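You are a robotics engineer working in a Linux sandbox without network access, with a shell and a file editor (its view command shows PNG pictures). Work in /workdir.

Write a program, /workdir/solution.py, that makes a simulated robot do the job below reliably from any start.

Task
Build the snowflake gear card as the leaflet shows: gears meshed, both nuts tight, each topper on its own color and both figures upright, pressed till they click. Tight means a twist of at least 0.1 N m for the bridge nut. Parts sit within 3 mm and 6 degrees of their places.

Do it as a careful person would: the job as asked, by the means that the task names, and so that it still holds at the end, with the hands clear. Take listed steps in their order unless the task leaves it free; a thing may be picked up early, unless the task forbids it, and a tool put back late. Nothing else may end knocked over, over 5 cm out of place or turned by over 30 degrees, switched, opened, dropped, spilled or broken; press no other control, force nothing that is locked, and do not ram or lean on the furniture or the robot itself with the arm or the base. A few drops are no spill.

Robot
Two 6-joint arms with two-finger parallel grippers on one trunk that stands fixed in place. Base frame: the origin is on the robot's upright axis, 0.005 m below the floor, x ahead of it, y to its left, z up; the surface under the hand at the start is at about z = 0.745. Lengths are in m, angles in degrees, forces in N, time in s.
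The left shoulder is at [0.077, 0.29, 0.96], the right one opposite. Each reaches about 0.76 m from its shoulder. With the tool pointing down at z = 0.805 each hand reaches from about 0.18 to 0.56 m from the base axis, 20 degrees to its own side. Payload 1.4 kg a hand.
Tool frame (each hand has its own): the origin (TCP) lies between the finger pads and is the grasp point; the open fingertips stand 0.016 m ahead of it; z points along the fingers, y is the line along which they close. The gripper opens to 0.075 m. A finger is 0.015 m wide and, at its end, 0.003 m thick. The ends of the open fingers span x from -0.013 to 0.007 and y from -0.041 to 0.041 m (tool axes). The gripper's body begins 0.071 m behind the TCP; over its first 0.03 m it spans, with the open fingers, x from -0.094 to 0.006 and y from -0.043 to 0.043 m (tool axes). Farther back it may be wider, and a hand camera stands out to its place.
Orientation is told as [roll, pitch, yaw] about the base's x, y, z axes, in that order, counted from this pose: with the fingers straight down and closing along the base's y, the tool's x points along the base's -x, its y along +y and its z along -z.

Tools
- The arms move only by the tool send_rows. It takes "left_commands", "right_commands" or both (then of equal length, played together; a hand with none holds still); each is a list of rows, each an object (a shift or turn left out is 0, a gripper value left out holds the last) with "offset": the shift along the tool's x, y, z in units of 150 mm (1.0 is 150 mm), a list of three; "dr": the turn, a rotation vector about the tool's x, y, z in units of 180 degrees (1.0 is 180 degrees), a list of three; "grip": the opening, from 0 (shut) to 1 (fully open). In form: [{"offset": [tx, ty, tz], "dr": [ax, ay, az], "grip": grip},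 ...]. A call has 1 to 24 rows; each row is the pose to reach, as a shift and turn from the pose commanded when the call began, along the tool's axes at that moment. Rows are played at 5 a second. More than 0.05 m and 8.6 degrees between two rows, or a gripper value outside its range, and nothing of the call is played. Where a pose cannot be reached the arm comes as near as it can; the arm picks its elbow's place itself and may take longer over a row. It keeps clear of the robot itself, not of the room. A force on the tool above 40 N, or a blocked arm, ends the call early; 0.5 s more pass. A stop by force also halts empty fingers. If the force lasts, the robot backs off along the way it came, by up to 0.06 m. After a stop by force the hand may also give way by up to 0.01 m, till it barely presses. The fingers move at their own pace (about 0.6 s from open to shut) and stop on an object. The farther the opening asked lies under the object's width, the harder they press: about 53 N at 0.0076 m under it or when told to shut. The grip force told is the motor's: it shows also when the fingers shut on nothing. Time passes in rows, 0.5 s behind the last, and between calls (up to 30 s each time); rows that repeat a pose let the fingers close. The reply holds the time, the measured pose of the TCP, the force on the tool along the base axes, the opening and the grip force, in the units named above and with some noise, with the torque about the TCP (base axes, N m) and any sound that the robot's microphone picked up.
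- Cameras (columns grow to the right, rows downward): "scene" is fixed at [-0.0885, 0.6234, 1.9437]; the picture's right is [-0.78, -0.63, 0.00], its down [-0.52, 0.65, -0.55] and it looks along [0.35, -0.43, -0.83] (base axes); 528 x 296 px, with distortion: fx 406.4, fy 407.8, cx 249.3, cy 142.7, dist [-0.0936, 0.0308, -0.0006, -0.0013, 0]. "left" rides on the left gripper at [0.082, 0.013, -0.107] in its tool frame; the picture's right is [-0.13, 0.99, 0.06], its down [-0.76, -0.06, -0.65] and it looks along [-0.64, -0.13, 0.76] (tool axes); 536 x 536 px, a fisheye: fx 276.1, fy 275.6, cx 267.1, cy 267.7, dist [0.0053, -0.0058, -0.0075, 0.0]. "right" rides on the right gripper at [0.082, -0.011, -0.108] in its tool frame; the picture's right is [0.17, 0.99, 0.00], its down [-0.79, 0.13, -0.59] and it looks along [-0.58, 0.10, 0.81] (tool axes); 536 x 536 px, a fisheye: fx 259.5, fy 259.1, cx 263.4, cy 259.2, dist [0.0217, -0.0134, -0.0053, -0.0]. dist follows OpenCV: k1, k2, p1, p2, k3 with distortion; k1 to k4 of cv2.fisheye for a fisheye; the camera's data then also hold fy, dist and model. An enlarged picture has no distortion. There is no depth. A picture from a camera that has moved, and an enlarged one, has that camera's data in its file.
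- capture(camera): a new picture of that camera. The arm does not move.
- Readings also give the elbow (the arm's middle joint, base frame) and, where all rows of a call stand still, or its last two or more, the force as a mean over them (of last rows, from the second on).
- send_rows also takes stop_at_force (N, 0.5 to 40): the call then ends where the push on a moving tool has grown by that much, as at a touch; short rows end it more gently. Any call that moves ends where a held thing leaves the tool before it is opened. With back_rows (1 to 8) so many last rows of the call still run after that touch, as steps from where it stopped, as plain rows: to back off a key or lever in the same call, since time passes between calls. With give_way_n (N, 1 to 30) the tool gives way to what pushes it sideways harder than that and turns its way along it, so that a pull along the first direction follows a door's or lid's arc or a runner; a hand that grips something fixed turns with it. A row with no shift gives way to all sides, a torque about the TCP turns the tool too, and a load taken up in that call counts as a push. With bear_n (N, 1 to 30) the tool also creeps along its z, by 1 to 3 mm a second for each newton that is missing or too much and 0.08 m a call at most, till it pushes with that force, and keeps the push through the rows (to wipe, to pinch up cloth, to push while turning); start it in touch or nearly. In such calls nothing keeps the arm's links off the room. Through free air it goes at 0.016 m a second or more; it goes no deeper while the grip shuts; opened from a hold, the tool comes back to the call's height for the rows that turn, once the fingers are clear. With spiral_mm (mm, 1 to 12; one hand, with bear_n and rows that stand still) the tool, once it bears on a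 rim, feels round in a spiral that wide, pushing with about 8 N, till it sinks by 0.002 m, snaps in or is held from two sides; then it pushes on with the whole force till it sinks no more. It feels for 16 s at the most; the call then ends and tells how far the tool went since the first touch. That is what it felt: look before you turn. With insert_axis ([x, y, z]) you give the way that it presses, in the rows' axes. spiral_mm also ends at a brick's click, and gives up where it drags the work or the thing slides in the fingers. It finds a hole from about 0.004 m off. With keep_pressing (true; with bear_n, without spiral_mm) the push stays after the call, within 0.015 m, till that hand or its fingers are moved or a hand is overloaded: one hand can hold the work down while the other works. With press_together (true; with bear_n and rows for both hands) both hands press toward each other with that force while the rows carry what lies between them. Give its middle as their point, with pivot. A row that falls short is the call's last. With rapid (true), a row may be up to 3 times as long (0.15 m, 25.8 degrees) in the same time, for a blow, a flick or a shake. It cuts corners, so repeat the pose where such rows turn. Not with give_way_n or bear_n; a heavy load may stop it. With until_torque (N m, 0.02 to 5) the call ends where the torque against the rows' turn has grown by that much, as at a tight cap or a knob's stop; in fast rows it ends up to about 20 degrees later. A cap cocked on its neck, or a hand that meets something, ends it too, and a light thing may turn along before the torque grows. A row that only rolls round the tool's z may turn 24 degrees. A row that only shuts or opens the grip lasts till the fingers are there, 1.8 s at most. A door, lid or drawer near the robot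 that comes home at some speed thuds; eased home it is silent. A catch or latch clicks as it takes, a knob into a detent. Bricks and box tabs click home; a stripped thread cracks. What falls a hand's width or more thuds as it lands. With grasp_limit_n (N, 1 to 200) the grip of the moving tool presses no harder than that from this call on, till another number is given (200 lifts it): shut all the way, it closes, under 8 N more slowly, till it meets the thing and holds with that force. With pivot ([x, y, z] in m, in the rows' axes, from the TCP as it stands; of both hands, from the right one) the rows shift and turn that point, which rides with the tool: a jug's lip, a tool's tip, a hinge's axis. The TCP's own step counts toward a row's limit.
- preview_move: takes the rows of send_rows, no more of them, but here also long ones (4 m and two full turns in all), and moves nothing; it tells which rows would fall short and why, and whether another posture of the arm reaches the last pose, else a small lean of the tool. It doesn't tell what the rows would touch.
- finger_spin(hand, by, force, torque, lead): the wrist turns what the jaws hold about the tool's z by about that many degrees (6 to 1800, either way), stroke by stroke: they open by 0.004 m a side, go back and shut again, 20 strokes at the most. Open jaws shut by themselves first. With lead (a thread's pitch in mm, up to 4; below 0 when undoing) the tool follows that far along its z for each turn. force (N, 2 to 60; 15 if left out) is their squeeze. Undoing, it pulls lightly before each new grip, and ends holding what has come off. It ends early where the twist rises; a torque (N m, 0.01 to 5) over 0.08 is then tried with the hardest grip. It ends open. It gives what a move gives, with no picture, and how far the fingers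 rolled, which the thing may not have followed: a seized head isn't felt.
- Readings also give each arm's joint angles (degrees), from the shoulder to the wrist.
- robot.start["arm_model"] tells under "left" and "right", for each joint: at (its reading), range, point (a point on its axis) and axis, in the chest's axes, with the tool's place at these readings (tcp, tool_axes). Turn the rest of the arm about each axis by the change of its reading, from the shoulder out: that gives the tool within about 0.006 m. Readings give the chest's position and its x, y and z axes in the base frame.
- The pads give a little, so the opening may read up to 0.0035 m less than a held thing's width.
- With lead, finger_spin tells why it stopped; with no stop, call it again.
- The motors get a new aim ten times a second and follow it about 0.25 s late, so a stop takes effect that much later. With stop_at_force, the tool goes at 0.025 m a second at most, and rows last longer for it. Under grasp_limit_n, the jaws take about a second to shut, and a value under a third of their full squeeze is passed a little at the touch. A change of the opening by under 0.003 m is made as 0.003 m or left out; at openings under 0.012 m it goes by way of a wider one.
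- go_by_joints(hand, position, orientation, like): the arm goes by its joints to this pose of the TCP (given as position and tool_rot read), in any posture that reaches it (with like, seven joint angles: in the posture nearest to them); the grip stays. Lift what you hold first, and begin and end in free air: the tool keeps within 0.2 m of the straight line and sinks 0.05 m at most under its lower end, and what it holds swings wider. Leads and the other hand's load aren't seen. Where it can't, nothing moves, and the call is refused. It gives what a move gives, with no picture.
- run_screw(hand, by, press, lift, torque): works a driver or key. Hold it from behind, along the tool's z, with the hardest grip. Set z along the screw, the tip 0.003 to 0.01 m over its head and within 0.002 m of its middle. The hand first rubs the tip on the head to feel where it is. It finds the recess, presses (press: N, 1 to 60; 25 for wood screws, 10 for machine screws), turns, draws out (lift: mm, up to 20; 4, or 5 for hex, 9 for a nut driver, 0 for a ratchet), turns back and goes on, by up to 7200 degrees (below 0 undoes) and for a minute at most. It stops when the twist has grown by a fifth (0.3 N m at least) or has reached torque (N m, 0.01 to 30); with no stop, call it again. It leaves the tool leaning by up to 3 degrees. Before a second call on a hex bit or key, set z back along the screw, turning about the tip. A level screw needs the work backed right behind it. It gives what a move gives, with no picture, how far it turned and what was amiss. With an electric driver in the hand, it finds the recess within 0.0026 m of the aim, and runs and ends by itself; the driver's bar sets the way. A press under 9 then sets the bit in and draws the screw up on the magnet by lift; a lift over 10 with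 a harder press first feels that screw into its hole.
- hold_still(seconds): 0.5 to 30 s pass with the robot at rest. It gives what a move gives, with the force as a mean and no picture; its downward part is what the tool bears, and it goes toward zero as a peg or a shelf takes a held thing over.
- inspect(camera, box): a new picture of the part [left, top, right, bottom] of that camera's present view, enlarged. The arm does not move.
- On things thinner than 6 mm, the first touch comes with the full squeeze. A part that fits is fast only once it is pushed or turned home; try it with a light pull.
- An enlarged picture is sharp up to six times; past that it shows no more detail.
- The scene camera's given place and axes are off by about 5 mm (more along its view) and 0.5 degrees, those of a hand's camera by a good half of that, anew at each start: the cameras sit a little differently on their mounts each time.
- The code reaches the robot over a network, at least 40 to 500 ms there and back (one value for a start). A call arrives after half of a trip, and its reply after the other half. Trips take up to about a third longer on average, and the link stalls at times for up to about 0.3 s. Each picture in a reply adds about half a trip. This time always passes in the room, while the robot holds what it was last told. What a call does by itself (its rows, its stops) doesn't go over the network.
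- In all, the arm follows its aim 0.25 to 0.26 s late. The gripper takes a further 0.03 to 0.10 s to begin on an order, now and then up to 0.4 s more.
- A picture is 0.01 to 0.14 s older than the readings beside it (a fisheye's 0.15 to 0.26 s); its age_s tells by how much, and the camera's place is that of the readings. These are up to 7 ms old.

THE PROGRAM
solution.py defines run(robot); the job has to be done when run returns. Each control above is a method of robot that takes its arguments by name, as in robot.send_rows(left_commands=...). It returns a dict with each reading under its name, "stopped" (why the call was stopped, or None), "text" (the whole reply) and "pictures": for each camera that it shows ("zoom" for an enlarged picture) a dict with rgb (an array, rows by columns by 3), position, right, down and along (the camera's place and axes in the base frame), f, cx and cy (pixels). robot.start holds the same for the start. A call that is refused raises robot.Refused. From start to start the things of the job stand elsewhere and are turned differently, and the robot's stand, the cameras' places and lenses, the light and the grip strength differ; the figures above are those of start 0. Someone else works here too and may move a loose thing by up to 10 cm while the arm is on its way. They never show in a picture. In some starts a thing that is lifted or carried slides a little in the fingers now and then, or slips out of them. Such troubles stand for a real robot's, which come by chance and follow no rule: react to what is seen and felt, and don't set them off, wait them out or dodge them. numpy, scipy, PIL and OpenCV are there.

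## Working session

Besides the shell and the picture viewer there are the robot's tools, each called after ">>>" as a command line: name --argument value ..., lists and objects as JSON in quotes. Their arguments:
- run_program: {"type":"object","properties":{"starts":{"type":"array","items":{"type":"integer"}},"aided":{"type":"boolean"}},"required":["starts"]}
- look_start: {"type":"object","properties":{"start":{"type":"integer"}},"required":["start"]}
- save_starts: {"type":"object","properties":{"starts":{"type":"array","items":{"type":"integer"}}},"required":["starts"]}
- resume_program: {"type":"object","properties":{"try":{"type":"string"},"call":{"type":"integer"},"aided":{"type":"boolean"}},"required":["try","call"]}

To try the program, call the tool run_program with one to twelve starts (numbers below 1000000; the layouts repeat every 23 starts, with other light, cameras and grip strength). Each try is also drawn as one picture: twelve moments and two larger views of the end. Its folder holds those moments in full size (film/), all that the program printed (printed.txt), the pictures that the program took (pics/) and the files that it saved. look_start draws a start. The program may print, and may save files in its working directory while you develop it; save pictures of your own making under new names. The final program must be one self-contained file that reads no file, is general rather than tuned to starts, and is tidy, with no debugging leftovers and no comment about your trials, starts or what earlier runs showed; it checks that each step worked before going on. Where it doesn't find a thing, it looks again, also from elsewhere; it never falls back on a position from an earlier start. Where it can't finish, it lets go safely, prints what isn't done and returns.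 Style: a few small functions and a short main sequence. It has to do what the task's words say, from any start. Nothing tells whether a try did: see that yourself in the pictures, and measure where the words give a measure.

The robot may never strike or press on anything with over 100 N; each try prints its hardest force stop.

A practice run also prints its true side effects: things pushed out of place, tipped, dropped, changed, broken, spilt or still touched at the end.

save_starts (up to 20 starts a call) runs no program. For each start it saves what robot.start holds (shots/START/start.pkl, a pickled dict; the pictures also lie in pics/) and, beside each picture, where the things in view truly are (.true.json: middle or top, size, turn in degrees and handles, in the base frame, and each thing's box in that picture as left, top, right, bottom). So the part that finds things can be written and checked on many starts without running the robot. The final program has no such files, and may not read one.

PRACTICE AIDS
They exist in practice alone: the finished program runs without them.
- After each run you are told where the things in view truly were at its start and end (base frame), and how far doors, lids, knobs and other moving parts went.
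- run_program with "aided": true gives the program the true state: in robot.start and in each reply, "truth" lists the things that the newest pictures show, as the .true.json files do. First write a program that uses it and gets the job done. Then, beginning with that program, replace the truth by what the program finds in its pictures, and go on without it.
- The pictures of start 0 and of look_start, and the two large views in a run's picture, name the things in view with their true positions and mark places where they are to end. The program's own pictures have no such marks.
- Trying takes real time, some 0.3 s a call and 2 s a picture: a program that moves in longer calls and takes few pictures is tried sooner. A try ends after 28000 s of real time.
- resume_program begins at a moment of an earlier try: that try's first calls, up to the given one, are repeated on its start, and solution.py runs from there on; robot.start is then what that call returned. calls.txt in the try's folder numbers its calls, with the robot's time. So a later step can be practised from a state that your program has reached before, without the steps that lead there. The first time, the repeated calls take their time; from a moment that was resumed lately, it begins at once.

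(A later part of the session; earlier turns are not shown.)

>>> run_program --starts '[60,61,62,63,64,65,66,67,68,69,70,71]' --aided true

```text
start 60: the program ran to its end; ended at 933 s after 373 calls; force stops 1, the hardest at 40 N; side effects: none; picture: runs/037_start60/film.png
truly, at the start (base frame, m): red gear middle [0.39, 0.48, 0.754], turned -20.0 degrees; green gear middle [0.299, 0.45, 0.754], turned 175.0 degrees; yellow gear middle [0.547, 0.288, 0.754], turned 28.0 degrees; blue gear middle [0.465, 0.462, 0.754], turned 73.0 degrees; pink gear middle [0.242, 0.173, 0.754], turned 170.0 degrees; teal gear middle [0.406, 0.387, 0.754], turned -23.0 degrees; steel spacer middle [0.365, 0.077, 0.748], turned -66.0 degrees; steel spacer middle [0.342, 0.182, 0.748], turned 20.0 degrees; white bridge strip middle [0.294, -0.16, 0.744], turned -102.0 degrees; red snowflake topper middle [0.258, 0.063, 0.753], turned 125.0 degrees; green snowflake topper middle [0.536, 0.183, 0.748], turned -38.0 degrees; yellow snowflake topper middle [0.517, -0.058, 0.748], turned -124.0 degrees; blue snowflake topper middle [0.55, -0.175, 0.748], turned -131.0 degrees; pink snowflake topper middle [0.384, -0.205, 0.748], turned 165.0 degrees; teal snowflake topper middle [0.558, 0.037, 0.748], turned -107.0 degrees; bridge nut middle [0.239, 0.097, 0.748], turned -112.0 degrees
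truly, at the end (base frame, m): red gear middle [0.39, 0.479, 0.754], turned -20.0 degrees; green gear middle [0.299, 0.45, 0.754], turned 175.0 degrees; yellow gear middle [0.548, 0.287, 0.754], turned 28.0 degrees; blue gear middle [0.466, 0.462, 0.754], turned 73.0 degrees; pink gear middle [0.242, 0.173, 0.754], turned 170.0 degrees; teal gear middle [0.406, 0.37, 0.754], turned -17.0 degrees; steel spacer middle [0.366, 0.076, 0.748], turned -66.0 degrees; steel spacer middle [0.342, 0.181, 0.748], turned 20.0 degrees; white bridge strip middle [0.294, -0.16, 0.744], turned -102.0 degrees; red snowflake topper middle [0.269, 0.056, 0.753], turned 109.0 degrees; green snowflake topper middle [0.536, 0.183, 0.748], turned -38.0 degrees; yellow snowflake topper middle [0.518, -0.058, 0.748], turned -124.0 degrees; blue snowflake topper middle [0.56, -0.147, 0.748], turned -169.0 degrees; pink snowflake topper middle [0.384, -0.206, 0.748], turned 165.0 degrees; teal snowflake topper middle [0.558, 0.036, 0.748], turned -107.0 degrees; bridge nut middle [0.523, -0.129, 0.754], turned -129.0 degrees
given up nut the part is not where it was
The card is built.

start 61: the program ran to its end; ended at 858 s after 389 calls; force stops 1, the hardest at 51 N; side effects: none; picture: runs/037_start61/film.png
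truly, at the start (base frame, m): red gear middle [0.452, 0.228, 0.765], turned -159.0 degrees; green gear middle [0.476, 0.263, 0.765], turned -39.0 degrees; yellow gear middle [0.564, 0.311, 0.759], turned 13.0 degrees; blue gear middle [0.649, 0.207, 0.765], turned 38.0 degrees; pink gear middle [0.643, 0.005, 0.765], turned -147.0 degrees; teal gear middle [0.398, 0.194, 0.765], turned 65.0 degrees; steel spacer middle [0.628, 0.308, 0.753], turned 125.0 degrees; steel spacer middle [0.354, -0.273, 0.759], turned -102.0 degrees; white bridge strip middle [0.384, 0.005, 0.762], turned 83.0 degrees; red snowflake topper middle [0.36, -0.207, 0.764], turned 173.0 degrees; green snowflake topper middle [0.621, -0.146, 0.758], turned -120.0 degrees; yellow snowflake topper middle [0.612, -0.275, 0.758], turned -132.0 degrees; blue snowflake topper middle [0.344, -0.357, 0.758], turned -109.0 degrees; pink snowflake topper middle [0.633, -0.063, 0.758], turned -48.0 degrees; teal snowflake topper middle [0.556, -0.357, 0.758], turned 86.0 degrees; bridge nut middle [0.475, -0.312, 0.759], turned 11.0 degrees
truly, at the end (base frame, m): red gear middle [0.453, 0.228, 0.765], turned -159.0 degrees; green gear middle [0.476, 0.263, 0.765], turned -39.0 degrees; yellow gear middle [0.564, 0.311, 0.759], turned 13.0 degrees; blue gear middle [0.65, 0.207, 0.765], turned 38.0 degrees; pink gear middle [0.644, 0.005, 0.765], turned -147.0 degrees; teal gear middle [0.398, 0.193, 0.765], turned 65.0 degrees; steel spacer middle [0.628, 0.308, 0.753], turned 125.0 degrees; steel spacer middle [0.48, -0.32, 0.76], turned 162.0 degrees; white bridge strip middle [0.385, 0.005, 0.762], turned 83.0 degrees; red snowflake topper middle [0.361, -0.207, 0.764], turned 173.0 degrees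; green snowflake topper middle [0.622, -0.146, 0.758], turned -120.0 degrees; yellow snowflake topper middle [0.608, -0.286, 0.758], turned -136.0 degrees; blue snowflake topper middle [0.345, -0.357, 0.758], turned -109.0 degrees; pink snowflake topper middle [0.634, -0.063, 0.758], turned -48.0 degrees; teal snowflake topper middle [0.557, -0.357, 0.758], turned 86.0 degrees; bridge nut middle [0.439, 0.042, 0.759], turned 41.0 degrees
given up spacer out of reach
The card is built.

start 62: the program ran to its end; ended at 930 s after 404 calls; force stops 0; side effects: none; picture: runs/037_start62/film.png
truly, at the start (base frame, m): red gear middle [0.313, 0.264, 0.746], turned 25.0 degrees; green gear middle [0.416, 0.19, 0.749], turned -41.0 degrees; yellow gear middle [0.526, 0.337, 0.743], turned 19.0 degrees; blue gear middle [0.664, 0.312, 0.746], turned 17.0 degrees; pink gear middle [0.606, 0.15, 0.749], turned 68.0 degrees; teal gear middle [0.425, 0.258, 0.749], turned -29.0 degrees; steel spacer middle [0.349, 0.295, 0.743], turned -1.0 degrees; steel spacer middle [0.514, -0.237, 0.743], turned 78.0 degrees; white bridge strip middle [0.387, -0.031, 0.748], turned 91.0 degrees; red snowflake topper middle [0.338, -0.245, 0.748], turned -16.0 degrees; green snowflake topper middle [0.573, -0.338, 0.742], turned -103.0 degrees; yellow snowflake topper middle [0.623, -0.167, 0.742], turned 42.0 degrees; blue snowflake topper middle [0.655, -0.331, 0.742], turned 97.0 degrees; pink snowflake topper middle [0.328, -0.207, 0.737], turned 75.0 degrees; teal snowflake topper middle [0.718, -0.268, 0.737], turned 87.0 degrees; bridge nut middle [0.434, 0.012, 0.743], turned 178.0 degrees
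truly, at the end (base frame, m): red gear middle [0.312, 0.264, 0.746], turned 25.0 degrees; green gear middle [0.417, 0.19, 0.749], turned -41.0 degrees; yellow gear middle [0.526, 0.337, 0.743], turned 19.0 degrees; blue gear middle [0.665, 0.312, 0.746], turned 17.0 degrees; pink gear middle [0.607, 0.15, 0.749], turned 68.0 degrees; teal gear middle [0.426, 0.257, 0.749], turned -29.0 degrees; steel spacer middle [0.35, 0.294, 0.743], turned -1.0 degrees; steel spacer middle [0.515, -0.237, 0.743], turned 78.0 degrees; white bridge strip middle [0.514, 0.271, 0.739], turned 151.0 degrees; red snowflake topper middle [0.339, -0.245, 0.748], turned -16.0 degrees; green snowflake topper middle [0.574, -0.338, 0.742], turned -103.0 degrees; yellow snowflake topper middle [0.441, -0.213, 0.749], turned -88.0 degrees; blue snowflake topper middle [0.655, -0.331, 0.742], turned 97.0 degrees; pink snowflake topper middle [0.328, -0.207, 0.737], turned 75.0 degrees; teal snowflake topper middle [0.718, -0.268, 0.737], turned 87.0 degrees; bridge nut middle [0.435, 0.012, 0.743], turned 178.0 degrees
given up topper the topper is nowhere to be seen
The card is built.

start 63: the program ran to its end; ended at 626 s after 282 calls; force stops 0; side effects: none; picture: runs/037_start63/film.png
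truly, at the start (base frame, m): red gear middle [0.619, 0.291, 0.752], turned 162.0 degrees; green gear middle [0.609, 0.063, 0.752], turned 6.0 degrees; yellow gear middle [0.341, 0.208, 0.752], turned 161.0 degrees; blue gear middle [0.475, 0.125, 0.752], turned 174.0 degrees; pink gear middle [0.588, 0.225, 0.752], turned -77.0 degrees; teal gear middle [0.343, 0.1, 0.752], turned -33.0 degrees; steel spacer middle [0.274, -0.037, 0.74], turned 106.0 degrees; steel spacer middle [0.475, -0.406, 0.746], turned -119.0 degrees; white bridge strip middle [0.322, -0.324, 0.748], turned -100.0 degrees; red snowflake topper middle [0.331, -0.052, 0.751], turned 152.0 degrees; green snowflake topper middle [0.497, -0.319, 0.746], turned 49.0 degrees; yellow snowflake topper middle [0.635, -0.385, 0.74], turned -6.0 degrees; blue snowflake topper middle [0.418, -0.389, 0.746], turned 7.0 degrees; pink snowflake topper middle [0.542, -0.308, 0.746], turned 130.0 degrees; teal snowflake topper middle [0.593, -0.288, 0.746], turned 2.0 degrees; bridge nut middle [0.402, 0.026, 0.746], turned 137.0 degrees
truly, at the end (base frame, m): red gear middle [0.623, 0.292, 0.752], turned 162.0 degrees; green gear middle [0.612, 0.064, 0.752], turned 6.0 degrees; yellow gear middle [0.424, 0.153, 0.752], turned 166.0 degrees; blue gear middle [0.479, 0.126, 0.752], turned 173.0 degrees; pink gear middle [0.592, 0.226, 0.752], turned -78.0 degrees; teal gear middle [0.347, 0.101, 0.752], turned -34.0 degrees; steel spacer middle [0.274, -0.037, 0.74], turned 106.0 degrees; steel spacer middle [0.477, -0.405, 0.746], turned -119.0 degrees; white bridge strip middle [0.323, -0.322, 0.748], turned -100.0 degrees; red snowflake topper middle [0.317, -0.024, 0.751], turned 141.0 degrees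; green snowflake topper middle [0.496, -0.334, 0.746], turned 44.0 degrees; yellow snowflake topper middle [0.635, -0.385, 0.74], turned -6.0 degrees; blue snowflake topper middle [0.419, -0.387, 0.746], turned 6.0 degrees; pink snowflake topper middle [0.544, -0.307, 0.746], turned 130.0 degrees; teal snowflake topper middle [0.595, -0.287, 0.746], turned 2.0 degrees; bridge nut middle [0.405, 0.028, 0.746], turned 137.0 degrees
The card is built.

start 64: the program ran to its end; ended at 647 s after 263 calls; force stops 0; side effects: none; picture: runs/037_start64/film.png
truly, at the start (base frame, m): red gear middle [0.315, 0.445, 0.757], turned 156.0 degrees; green gear middle [0.39, 0.462, 0.757], turned -93.0 degrees; yellow gear middle [0.48, 0.335, 0.757], turned -38.0 degrees; blue gear middle [0.546, 0.43, 0.757], turned -83.0 degrees; pink gear middle [0.566, 0.252, 0.757], turned 6.0 degrees; teal gear middle [0.273, 0.373, 0.757], turned 52.0 degrees; steel spacer middle [0.396, 0.378, 0.75], turned 110.0 degrees; steel spacer middle [0.261, -0.235, 0.744], turned 4.0 degrees; white bridge strip middle [0.311, 0.083, 0.755], turned -97.0 degrees; red snowflake topper middle [0.282, -0.162, 0.755], turned -120.0 degrees; green snowflake topper middle [0.566, -0.116, 0.75], turned -170.0 degrees; yellow snowflake topper middle [0.58, -0.142, 0.75], turned -68.0 degrees; blue snowflake topper middle [0.492, -0.191, 0.75], turned -137.0 degrees; pink snowflake topper middle [0.39, -0.189, 0.75], turned -138.0 degrees; teal snowflake topper middle [0.574, 0.068, 0.75], turned -160.0 degrees; bridge nut middle [0.257, -0.031, 0.75], turned -145.0 degrees
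truly, at the end (base frame, m): red gear middle [0.315, 0.445, 0.757], turned 156.0 degrees; green gear middle [0.39, 0.462, 0.757], turned -93.0 degrees; yellow gear middle [0.48, 0.335, 0.757], turned -38.0 degrees; blue gear middle [0.546, 0.431, 0.757], turned -83.0 degrees; pink gear middle [0.566, 0.252, 0.757], turned 6.0 degrees; teal gear middle [0.273, 0.373, 0.757], turned 52.0 degrees; steel spacer middle [0.396, 0.378, 0.75], turned 110.0 degrees; steel spacer middle [0.261, -0.235, 0.744], turned 4.0 degrees; white bridge strip middle [0.311, 0.083, 0.755], turned -97.0 degrees; red snowflake topper middle [0.282, -0.162, 0.755], turned -120.0 degrees; green snowflake topper middle [0.568, -0.115, 0.75], turned -171.0 degrees; yellow snowflake topper middle [0.581, -0.142, 0.75], turned -68.0 degrees; blue snowflake topper middle [0.492, -0.191, 0.75], turned -137.0 degrees; pink snowflake topper middle [0.39, -0.189, 0.75], turned -138.0 degrees; teal snowflake topper middle [0.557, 0.093, 0.75], turned -161.0 degrees; bridge nut middle [0.257, -0.031, 0.75], turned -145.0 degrees
rescued nut 0
The card is built.

start 65: the program ran to its end; ended at 995 s after 399 calls; force stops 0; side effects: none; picture: runs/037_start65/film.png
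truly, at the start (base frame, m): red gear middle [0.331, -0.012, 0.75], turned -49.0 degrees; green gear middle [0.507, 0.154, 0.75], turned 128.0 degrees; yellow gear middle [0.551, 0.276, 0.75], turned 59.0 degrees; blue gear middle [0.647, 0.261, 0.75], turned 74.0 degrees; pink gear middle [0.642, -0.014, 0.75], turned -39.0 degrees; teal gear middle [0.346, 0.215, 0.75], turned -78.0 degrees; steel spacer middle [0.441, -0.126, 0.744], turned -104.0 degrees; steel spacer middle [0.339, -0.268, 0.744], turned 160.0 degrees; white bridge strip middle [0.395, -0.067, 0.749], turned 85.0 degrees; red snowflake topper middle [0.335, 0.04, 0.749], turned 114.0 degrees; green snowflake topper middle [0.629, -0.082, 0.744], turned 140.0 degrees; yellow snowflake topper middle [0.643, -0.19, 0.744], turned -107.0 degrees; blue snowflake topper middle [0.54, -0.232, 0.744], turned -93.0 degrees; pink snowflake topper middle [0.625, -0.345, 0.744], turned 145.0 degrees; teal snowflake topper middle [0.612, -0.285, 0.744], turned -74.0 degrees; bridge nut middle [0.442, -0.253, 0.744], turned -18.0 degrees
truly, at the end (base frame, m): red gear middle [0.333, -0.012, 0.75], turned -49.0 degrees; green gear middle [0.51, 0.153, 0.75], turned 128.0 degrees; yellow gear middle [0.554, 0.275, 0.75], turned 59.0 degrees; blue gear middle [0.65, 0.259, 0.75], turned 74.0 degrees; pink gear middle [0.644, -0.016, 0.75], turned -39.0 degrees; teal gear middle [0.35, 0.22, 0.75], turned -76.0 degrees; steel spacer middle [0.442, -0.127, 0.744], turned -105.0 degrees; steel spacer middle [0.451, -0.235, 0.745], turned -91.0 degrees; white bridge strip middle [0.397, -0.067, 0.749], turned 85.0 degrees; red snowflake topper middle [0.337, 0.039, 0.749], turned 114.0 degrees; green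 snowflake topper middle [0.631, -0.083, 0.744], turned 140.0 degrees; yellow snowflake topper middle [0.644, -0.192, 0.744], turned -108.0 degrees; blue snowflake topper middle [0.541, -0.233, 0.744], turned -93.0 degrees; pink snowflake topper middle [0.625, -0.347, 0.744], turned 145.0 degrees; teal snowflake topper middle [0.613, -0.287, 0.744], turned -74.0 degrees; bridge nut middle [0.379, 0.092, 0.744], turned -10.0 degrees
given up spacer the part is not where it was
The card is built.

start 66: the program ran to its end; ended at 1102 s after 432 calls; force stops 0; side effects: none; picture: runs/037_start66/film.png
truly, at the start (base frame, m): red gear middle [0.289, 0.225, 0.761], turned 83.0 degrees; green gear middle [0.612, 0.357, 0.764], turned 60.0 degrees; yellow gear middle [0.495, 0.447, 0.764], turned -11.0 degrees; blue gear middle [0.428, 0.343, 0.764], turned -100.0 degrees; pink gear middle [0.63, 0.191, 0.764], turned -22.0 degrees; teal gear middle [0.423, 0.43, 0.764], turned -97.0 degrees; steel spacer middle [0.34, 0.346, 0.758], turned -106.0 degrees; steel spacer middle [0.534, -0.184, 0.758], turned 159.0 degrees; white bridge strip middle [0.403, 0.105, 0.763], turned -90.0 degrees; red snowflake topper middle [0.469, -0.197, 0.763], turned -64.0 degrees; green snowflake topper middle [0.574, -0.215, 0.757], turned -12.0 degrees; blue snowflake topper middle [0.632, -0.053, 0.757], turned 102.0 degrees; pink snowflake topper middle [0.319, 0.035, 0.757], turned -131.0 degrees; teal snowflake topper middle [0.694, -0.207, 0.752], turned 37.0 degrees; bridge nut middle [0.324, -0.201, 0.758], turned -75.0 degrees; bridge nut middle [0.355, 0.157, 0.758], turned -84.0 degrees
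truly, at the end (base frame, m): red gear middle [0.289, 0.224, 0.761], turned 82.0 degrees; green gear middle [0.612, 0.357, 0.764], turned 60.0 degrees; yellow gear middle [0.495, 0.447, 0.764], turned -11.0 degrees; blue gear middle [0.428, 0.343, 0.764], turned -100.0 degrees; pink gear middle [0.63, 0.19, 0.764], turned -22.0 degrees; teal gear middle [0.423, 0.429, 0.764], turned -97.0 degrees; steel spacer middle [0.34, 0.346, 0.758], turned -106.0 degrees; steel spacer middle [0.534, -0.184, 0.758], turned 159.0 degrees; white bridge strip middle [0.53, 0.415, 0.754], turned 62.0 degrees; red snowflake topper middle [0.386, -0.098, 0.765], turned 144.0 degrees; green snowflake topper middle [0.574, -0.215, 0.757], turned -12.0 degrees; yellow snowflake topper middle [0.648, -0.113, 0.757], turned -175.0 degrees; blue snowflake topper middle [0.453, -0.064, 0.757], turned 111.0 degrees; pink snowflake topper middle [0.32, 0.035, 0.757], turned -131.0 degrees; teal snowflake topper middle [0.694, -0.207, 0.752], turned 37.0 degrees; bridge nut middle [0.325, -0.201, 0.758], turned -75.0 degrees
given up topper the topper is nowhere to be seen
The card is built.

start 67: the program ran to its end; ended at 704 s after 299 calls; force stops 0; side effects: none; picture: runs/037_start67/film.png
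truly, at the start (base frame, m): red gear middle [0.541, 0.402, 0.756], turned 175.0 degrees; green gear middle [0.524, 0.262, 0.762], turned 87.0 degrees; yellow gear middle [0.619, 0.133, 0.762], turned -159.0 degrees; blue gear middle [0.477, 0.199, 0.762], turned 116.0 degrees; pink gear middle [0.324, 0.22, 0.762], turned 6.0 degrees; teal gear middle [0.319, 0.297, 0.762], turned 38.0 degrees; steel spacer middle [0.304, 0.163, 0.755], turned -37.0 degrees; steel spacer middle [0.431, -0.294, 0.755], turned -179.0 degrees; white bridge strip middle [0.363, -0.001, 0.761], turned 96.0 degrees; red snowflake topper middle [0.375, -0.371, 0.755], turned -33.0 degrees; green snowflake topper middle [0.583, -0.313, 0.755], turned 91.0 degrees; yellow snowflake topper middle [0.584, -0.225, 0.755], turned 172.0 degrees; blue snowflake topper middle [0.498, -0.286, 0.755], turned -174.0 degrees; pink snowflake topper middle [0.624, -0.268, 0.755], turned -126.0 degrees; teal snowflake topper middle [0.611, 0.021, 0.755], turned -97.0 degrees; bridge nut middle [0.418, -0.178, 0.755], turned -176.0 degrees
truly, at the end (base frame, m): red gear middle [0.541, 0.402, 0.756], turned 175.0 degrees; green gear middle [0.526, 0.262, 0.762], turned 87.0 degrees; yellow gear middle [0.621, 0.133, 0.762], turned -159.0 degrees; blue gear middle [0.479, 0.199, 0.762], turned 116.0 degrees; pink gear middle [0.326, 0.22, 0.762], turned 6.0 degrees; teal gear middle [0.321, 0.297, 0.762], turned 37.0 degrees; steel spacer middle [0.306, 0.163, 0.755], turned -37.0 degrees; steel spacer middle [0.451, -0.233, 0.755], turned -113.0 degrees; white bridge strip middle [0.364, 0.0, 0.761], turned 96.0 degrees; red snowflake topper middle [0.375, -0.371, 0.755], turned -33.0 degrees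; green snowflake topper middle [0.593, -0.316, 0.755], turned 115.0 degrees; yellow snowflake topper middle [0.585, -0.226, 0.755], turned 172.0 degrees; blue snowflake topper middle [0.498, -0.286, 0.755], turned -174.0 degrees; pink snowflake topper middle [0.625, -0.268, 0.755], turned -127.0 degrees; teal snowflake topper middle [0.613, 0.021, 0.755], turned -97.0 degrees; bridge nut middle [0.409, 0.057, 0.755], turned -164.0 degrees
The card is built.

start 68: the program ran to its end; ended at 949 s after 389 calls; force stops 0; side effects: none; picture: runs/037_start68/film.png
truly, at the start (base frame, m): red gear middle [0.389, 0.241, 0.756], turned -144.0 degrees; green gear middle [0.411, 0.138, 0.756], turned -157.0 degrees; yellow gear middle [0.239, 0.127, 0.756], turned -3.0 degrees; blue gear middle [0.633, 0.183, 0.75], turned 91.0 degrees; pink gear middle [0.532, 0.103, 0.756], turned 130.0 degrees; teal gear middle [0.345, 0.124, 0.756], turned 141.0 degrees; steel spacer middle [0.331, 0.167, 0.749], turned -99.0 degrees; steel spacer middle [0.342, -0.391, 0.749], turned -59.0 degrees; white bridge strip middle [0.258, -0.067, 0.755], turned 87.0 degrees; red snowflake topper middle [0.224, -0.271, 0.755], turned -65.0 degrees; green snowflake topper middle [0.425, -0.41, 0.749], turned 101.0 degrees; yellow snowflake topper middle [0.24, -0.352, 0.749], turned -103.0 degrees; blue snowflake topper middle [0.428, -0.35, 0.749], turned 117.0 degrees; pink snowflake topper middle [0.51, -0.179, 0.749], turned 43.0 degrees; teal snowflake topper middle [0.494, -0.244, 0.749], turned -90.0 degrees; bridge nut middle [0.261, -0.293, 0.749], turned 43.0 degrees
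truly, at the end (base frame, m): red gear middle [0.389, 0.241, 0.756], turned -144.0 degrees; green gear middle [0.411, 0.138, 0.756], turned -157.0 degrees; yellow gear middle [0.239, 0.127, 0.756], turned -3.0 degrees; blue gear middle [0.633, 0.183, 0.75], turned 91.0 degrees; pink gear middle [0.532, 0.103, 0.756], turned 130.0 degrees; teal gear middle [0.372, 0.104, 0.756], turned 154.0 degrees; steel spacer middle [0.331, 0.167, 0.749], turned -99.0 degrees; steel spacer middle [0.329, -0.39, 0.749], turned -59.0 degrees; white bridge strip middle [0.258, -0.067, 0.755], turned 87.0 degrees; red snowflake topper middle [0.224, -0.271, 0.755], turned -65.0 degrees; green snowflake topper middle [0.425, -0.41, 0.749], turned 101.0 degrees; yellow snowflake topper middle [0.246, -0.348, 0.749], turned -109.0 degrees; blue snowflake topper middle [0.428, -0.35, 0.749], turned 117.0 degrees; pink snowflake topper middle [0.314, 0.021, 0.749], turned -108.0 degrees; teal snowflake topper middle [0.494, -0.244, 0.749], turned -90.0 degrees; bridge nut middle [0.433, 0.214, 0.749], turned -166.0 degrees
rescued nut 0
The card is built.

start 69: the program ran to its end; ended at 367 s after 153 calls; force stops 0; side effects: none; picture: runs/037_start69/film.png
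truly, at the start (base frame, m): red gear middle [0.393, 0.148, 0.764], turned 86.0 degrees; green gear middle [0.304, 0.402, 0.764], turned 102.0 degrees; yellow gear middle [0.456, 0.251, 0.764], turned 113.0 degrees; blue gear middle [0.593, 0.381, 0.764], turned 57.0 degrees; pink gear middle [0.535, 0.237, 0.764], turned 17.0 degrees; teal gear middle [0.435, 0.361, 0.764], turned -36.0 degrees; steel spacer middle [0.416, 0.417, 0.751], turned -76.0 degrees; steel spacer middle [0.462, -0.218, 0.757], turned -163.0 degrees; white bridge strip middle [0.342, -0.079, 0.761], turned -84.0 degrees; red snowflake topper middle [0.424, -0.196, 0.763], turned -26.0 degrees; green snowflake topper middle [0.6, 0.055, 0.757], turned -173.0 degrees; yellow snowflake topper middle [0.362, 0.095, 0.757], turned -108.0 degrees; blue snowflake topper middle [0.535, -0.215, 0.757], turned 169.0 degrees; pink snowflake topper middle [0.588, -0.033, 0.757], turned 84.0 degrees; teal snowflake topper middle [0.601, -0.239, 0.757], turned -85.0 degrees; bridge nut middle [0.416, -0.253, 0.757], turned -5.0 degrees
truly, at the end (base frame, m): red gear middle [0.393, 0.148, 0.764], turned 86.0 degrees; green gear middle [0.304, 0.402, 0.764], turned 102.0 degrees; yellow gear middle [0.456, 0.251, 0.764], turned 113.0 degrees; blue gear middle [0.593, 0.381, 0.764], turned 57.0 degrees; pink gear middle [0.535, 0.237, 0.764], turned 17.0 degrees; teal gear middle [0.435, 0.361, 0.764], turned -36.0 degrees; steel spacer middle [0.416, 0.417, 0.751], turned -76.0 degrees; steel spacer middle [0.462, -0.218, 0.757], turned -163.0 degrees; white bridge strip middle [0.342, -0.079, 0.761], turned -84.0 degrees; red snowflake topper middle [0.499, -0.165, 0.763], turned -19.0 degrees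; green snowflake topper middle [0.6, 0.055, 0.757], turned -173.0 degrees; yellow snowflake topper middle [0.362, 0.095, 0.757], turned -108.0 degrees; blue snowflake topper middle [0.535, -0.215, 0.757], turned 169.0 degrees; pink snowflake topper middle [0.588, -0.033, 0.757], turned 84.0 degrees; teal snowflake topper middle [0.601, -0.239, 0.757], turned -85.0 degrees; bridge nut middle [0.416, -0.253, 0.757], turned -5.0 degrees
                                       ~~~~~~~~~~~~~~~^^^^^^^^^^^^^^^^^^^^^^^^^^^
  File "/tmp/lib_11377.py", line 1485, in clear_the_way
    examine(bench, part)
    ~~~~~~~^^^^^^^^^^^^^
  File "/tmp/lib_11377.py", line 1378, in examine
    sight(bench, approach(bench, part), part)
    ~~~~~^^^^^^^^^^^^^^^^^^^^^^^^^^^^^^^^^^^^
  File "/tmp/lib_11377.py", line 1364, in sight
    look_around(bench, arm, part)
    ~~~~~~~~~~~^^^^^^^^^^^^^^^^^^
  File "/tmp/lib_11377.py", line 1351, in look_around
    bench.loose.remove(part)
    ~~~~~~~~~~~~~~~~~~^^^^^^
ValueError: list.remove(x): x not in list

start 70: the program ran to its end; ended at 651 s after 294 calls; force stops 0; side effects: none; picture: runs/037_start70/film.png
truly, at the start (base frame, m): red gear middle [0.262, 0.05, 0.755], turned 82.0 degrees; green gear middle [0.579, 0.308, 0.755], turned -68.0 degrees; yellow gear middle [0.309, 0.191, 0.755], turned 65.0 degrees; blue gear middle [0.514, 0.27, 0.755], turned 107.0 degrees; pink gear middle [0.58, 0.258, 0.755], turned -64.0 degrees; teal gear middle [0.434, 0.311, 0.755], turned 51.0 degrees; steel spacer middle [0.349, 0.264, 0.749], turned -113.0 degrees; steel spacer middle [0.351, -0.206, 0.749], turned -90.0 degrees; white bridge strip middle [0.259, -0.193, 0.745], turned 92.0 degrees; red snowflake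 topper middle [0.486, -0.2, 0.754], turned 57.0 degrees; green snowflake topper middle [0.57, -0.128, 0.748], turned -74.0 degrees; yellow snowflake topper middle [0.572, -0.28, 0.748], turned -95.0 degrees; blue snowflake topper middle [0.524, -0.281, 0.748], turned 17.0 degrees; pink snowflake topper middle [0.463, -0.308, 0.748], turned -158.0 degrees; teal snowflake topper middle [0.586, -0.214, 0.748], turned 51.0 degrees; bridge nut middle [0.323, 0.023, 0.749], turned 77.0 degrees
truly, at the end (base frame, m): red gear middle [0.263, 0.051, 0.755], turned 82.0 degrees; green gear middle [0.58, 0.308, 0.755], turned -68.0 degrees; yellow gear middle [0.309, 0.191, 0.755], turned 65.0 degrees; blue gear middle [0.514, 0.27, 0.755], turned 107.0 degrees; pink gear middle [0.581, 0.259, 0.755], turned -64.0 degrees; teal gear middle [0.434, 0.312, 0.755], turned 51.0 degrees; steel spacer middle [0.349, 0.264, 0.749], turned -113.0 degrees; steel spacer middle [0.352, -0.206, 0.749], turned -90.0 degrees; white bridge strip middle [0.26, -0.192, 0.744], turned 92.0 degrees; red snowflake topper middle [0.487, -0.199, 0.754], turned 57.0 degrees; green snowflake topper middle [0.58, -0.138, 0.748], turned -21.0 degrees; yellow snowflake topper middle [0.573, -0.279, 0.748], turned -95.0 degrees; blue snowflake topper middle [0.525, -0.28, 0.748], turned 17.0 degrees; pink snowflake topper middle [0.464, -0.307, 0.748], turned -158.0 degrees; teal snowflake topper middle [0.587, -0.213, 0.748], turned 51.0 degrees; bridge nut middle [0.324, 0.024, 0.749], turned 77.0 degrees
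The card is built.

start 71: the program ran to its end; ended at 668 s after 290 calls; force stops 0; side effects: none; picture: runs/037_start71/film.png
truly, at the start (base frame, m): red gear middle [0.451, 0.15, 0.765], turned 33.0 degrees; green gear middle [0.508, 0.347, 0.763], turned -106.0 degrees; yellow gear middle [0.417, 0.29, 0.765], turned 10.0 degrees; blue gear middle [0.516, 0.213, 0.765], turned 125.0 degrees; pink gear middle [0.601, 0.3, 0.765], turned 154.0 degrees; teal gear middle [0.315, 0.268, 0.765], turned -15.0 degrees; steel spacer middle [0.367, 0.053, 0.759], turned -89.0 degrees; steel spacer middle [0.534, -0.296, 0.759], turned -133.0 degrees; white bridge strip middle [0.4, -0.203, 0.762], turned -89.0 degrees; red snowflake topper middle [0.556, -0.185, 0.764], turned 156.0 degrees; green snowflake topper middle [0.635, 0.021, 0.759], turned -118.0 degrees; yellow snowflake topper middle [0.647, -0.249, 0.759], turned -79.0 degrees; blue snowflake topper middle [0.699, -0.308, 0.753], turned 167.0 degrees; pink snowflake topper middle [0.371, -0.366, 0.759], turned 170.0 degrees; teal snowflake topper middle [0.637, -0.297, 0.759], turned -137.0 degrees; bridge nut middle [0.561, -0.336, 0.759], turned -58.0 degrees
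truly, at the end (base frame, m): red gear middle [0.452, 0.149, 0.765], turned 33.0 degrees; green gear middle [0.508, 0.347, 0.763], turned -106.0 degrees; yellow gear middle [0.418, 0.289, 0.765], turned 10.0 degrees; blue gear middle [0.517, 0.213, 0.765], turned 125.0 degrees; pink gear middle [0.602, 0.3, 0.765], turned 154.0 degrees; teal gear middle [0.316, 0.267, 0.765], turned -15.0 degrees; steel spacer middle [0.368, 0.053, 0.759], turned -89.0 degrees; steel spacer middle [0.536, -0.296, 0.759], turned -133.0 degrees; white bridge strip middle [0.402, -0.204, 0.762], turned -88.0 degrees; red snowflake topper middle [0.562, -0.185, 0.764], turned 156.0 degrees; green snowflake topper middle [0.636, 0.022, 0.759], turned -118.0 degrees; yellow snowflake topper middle [0.368, 0.146, 0.759], turned -26.0 degrees; blue snowflake topper middle [0.7, -0.308, 0.753], turned 167.0 degrees; pink snowflake topper middle [0.374, -0.367, 0.759], turned 171.0 degrees; teal snowflake topper middle [0.639, -0.297, 0.759], turned -137.0 degrees; bridge nut middle [0.578, -0.322, 0.759], turned -109.0 degrees
The card is built.
```

```bash
cd /workdir; ls; ls runs | tail -30; df -h /workdir | tail -1; wc -l src/*; du -sh runs
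```

```text
pics
runs
shots
solution.py
src
start0
tools
034_start20
034_start21
034_start22
034_start30
035_start36
035_start37
035_start38
035_start39
035_start40
035_start41
035_start42
035_start43
035_start44
035_start45
035_start46
035_start47
036_start48
036_start59
037_start60
037_start61
037_start62
037_start63
037_start64
037_start65
037_start66
037_start67
037_start68
037_start69
037_start70
037_start71
/dev/vda        252G   13G   69G  16% /
  303 src/a_core.py
  207 src/b_vision.py
  323 src/c_kit.py
   52 src/d_calib.py
  239 src/e_bench.py
  137 src/f_plan.py
  412 src/g_handle.py
   96 src/h_main.py
 1769 total
9.6G	runs
```

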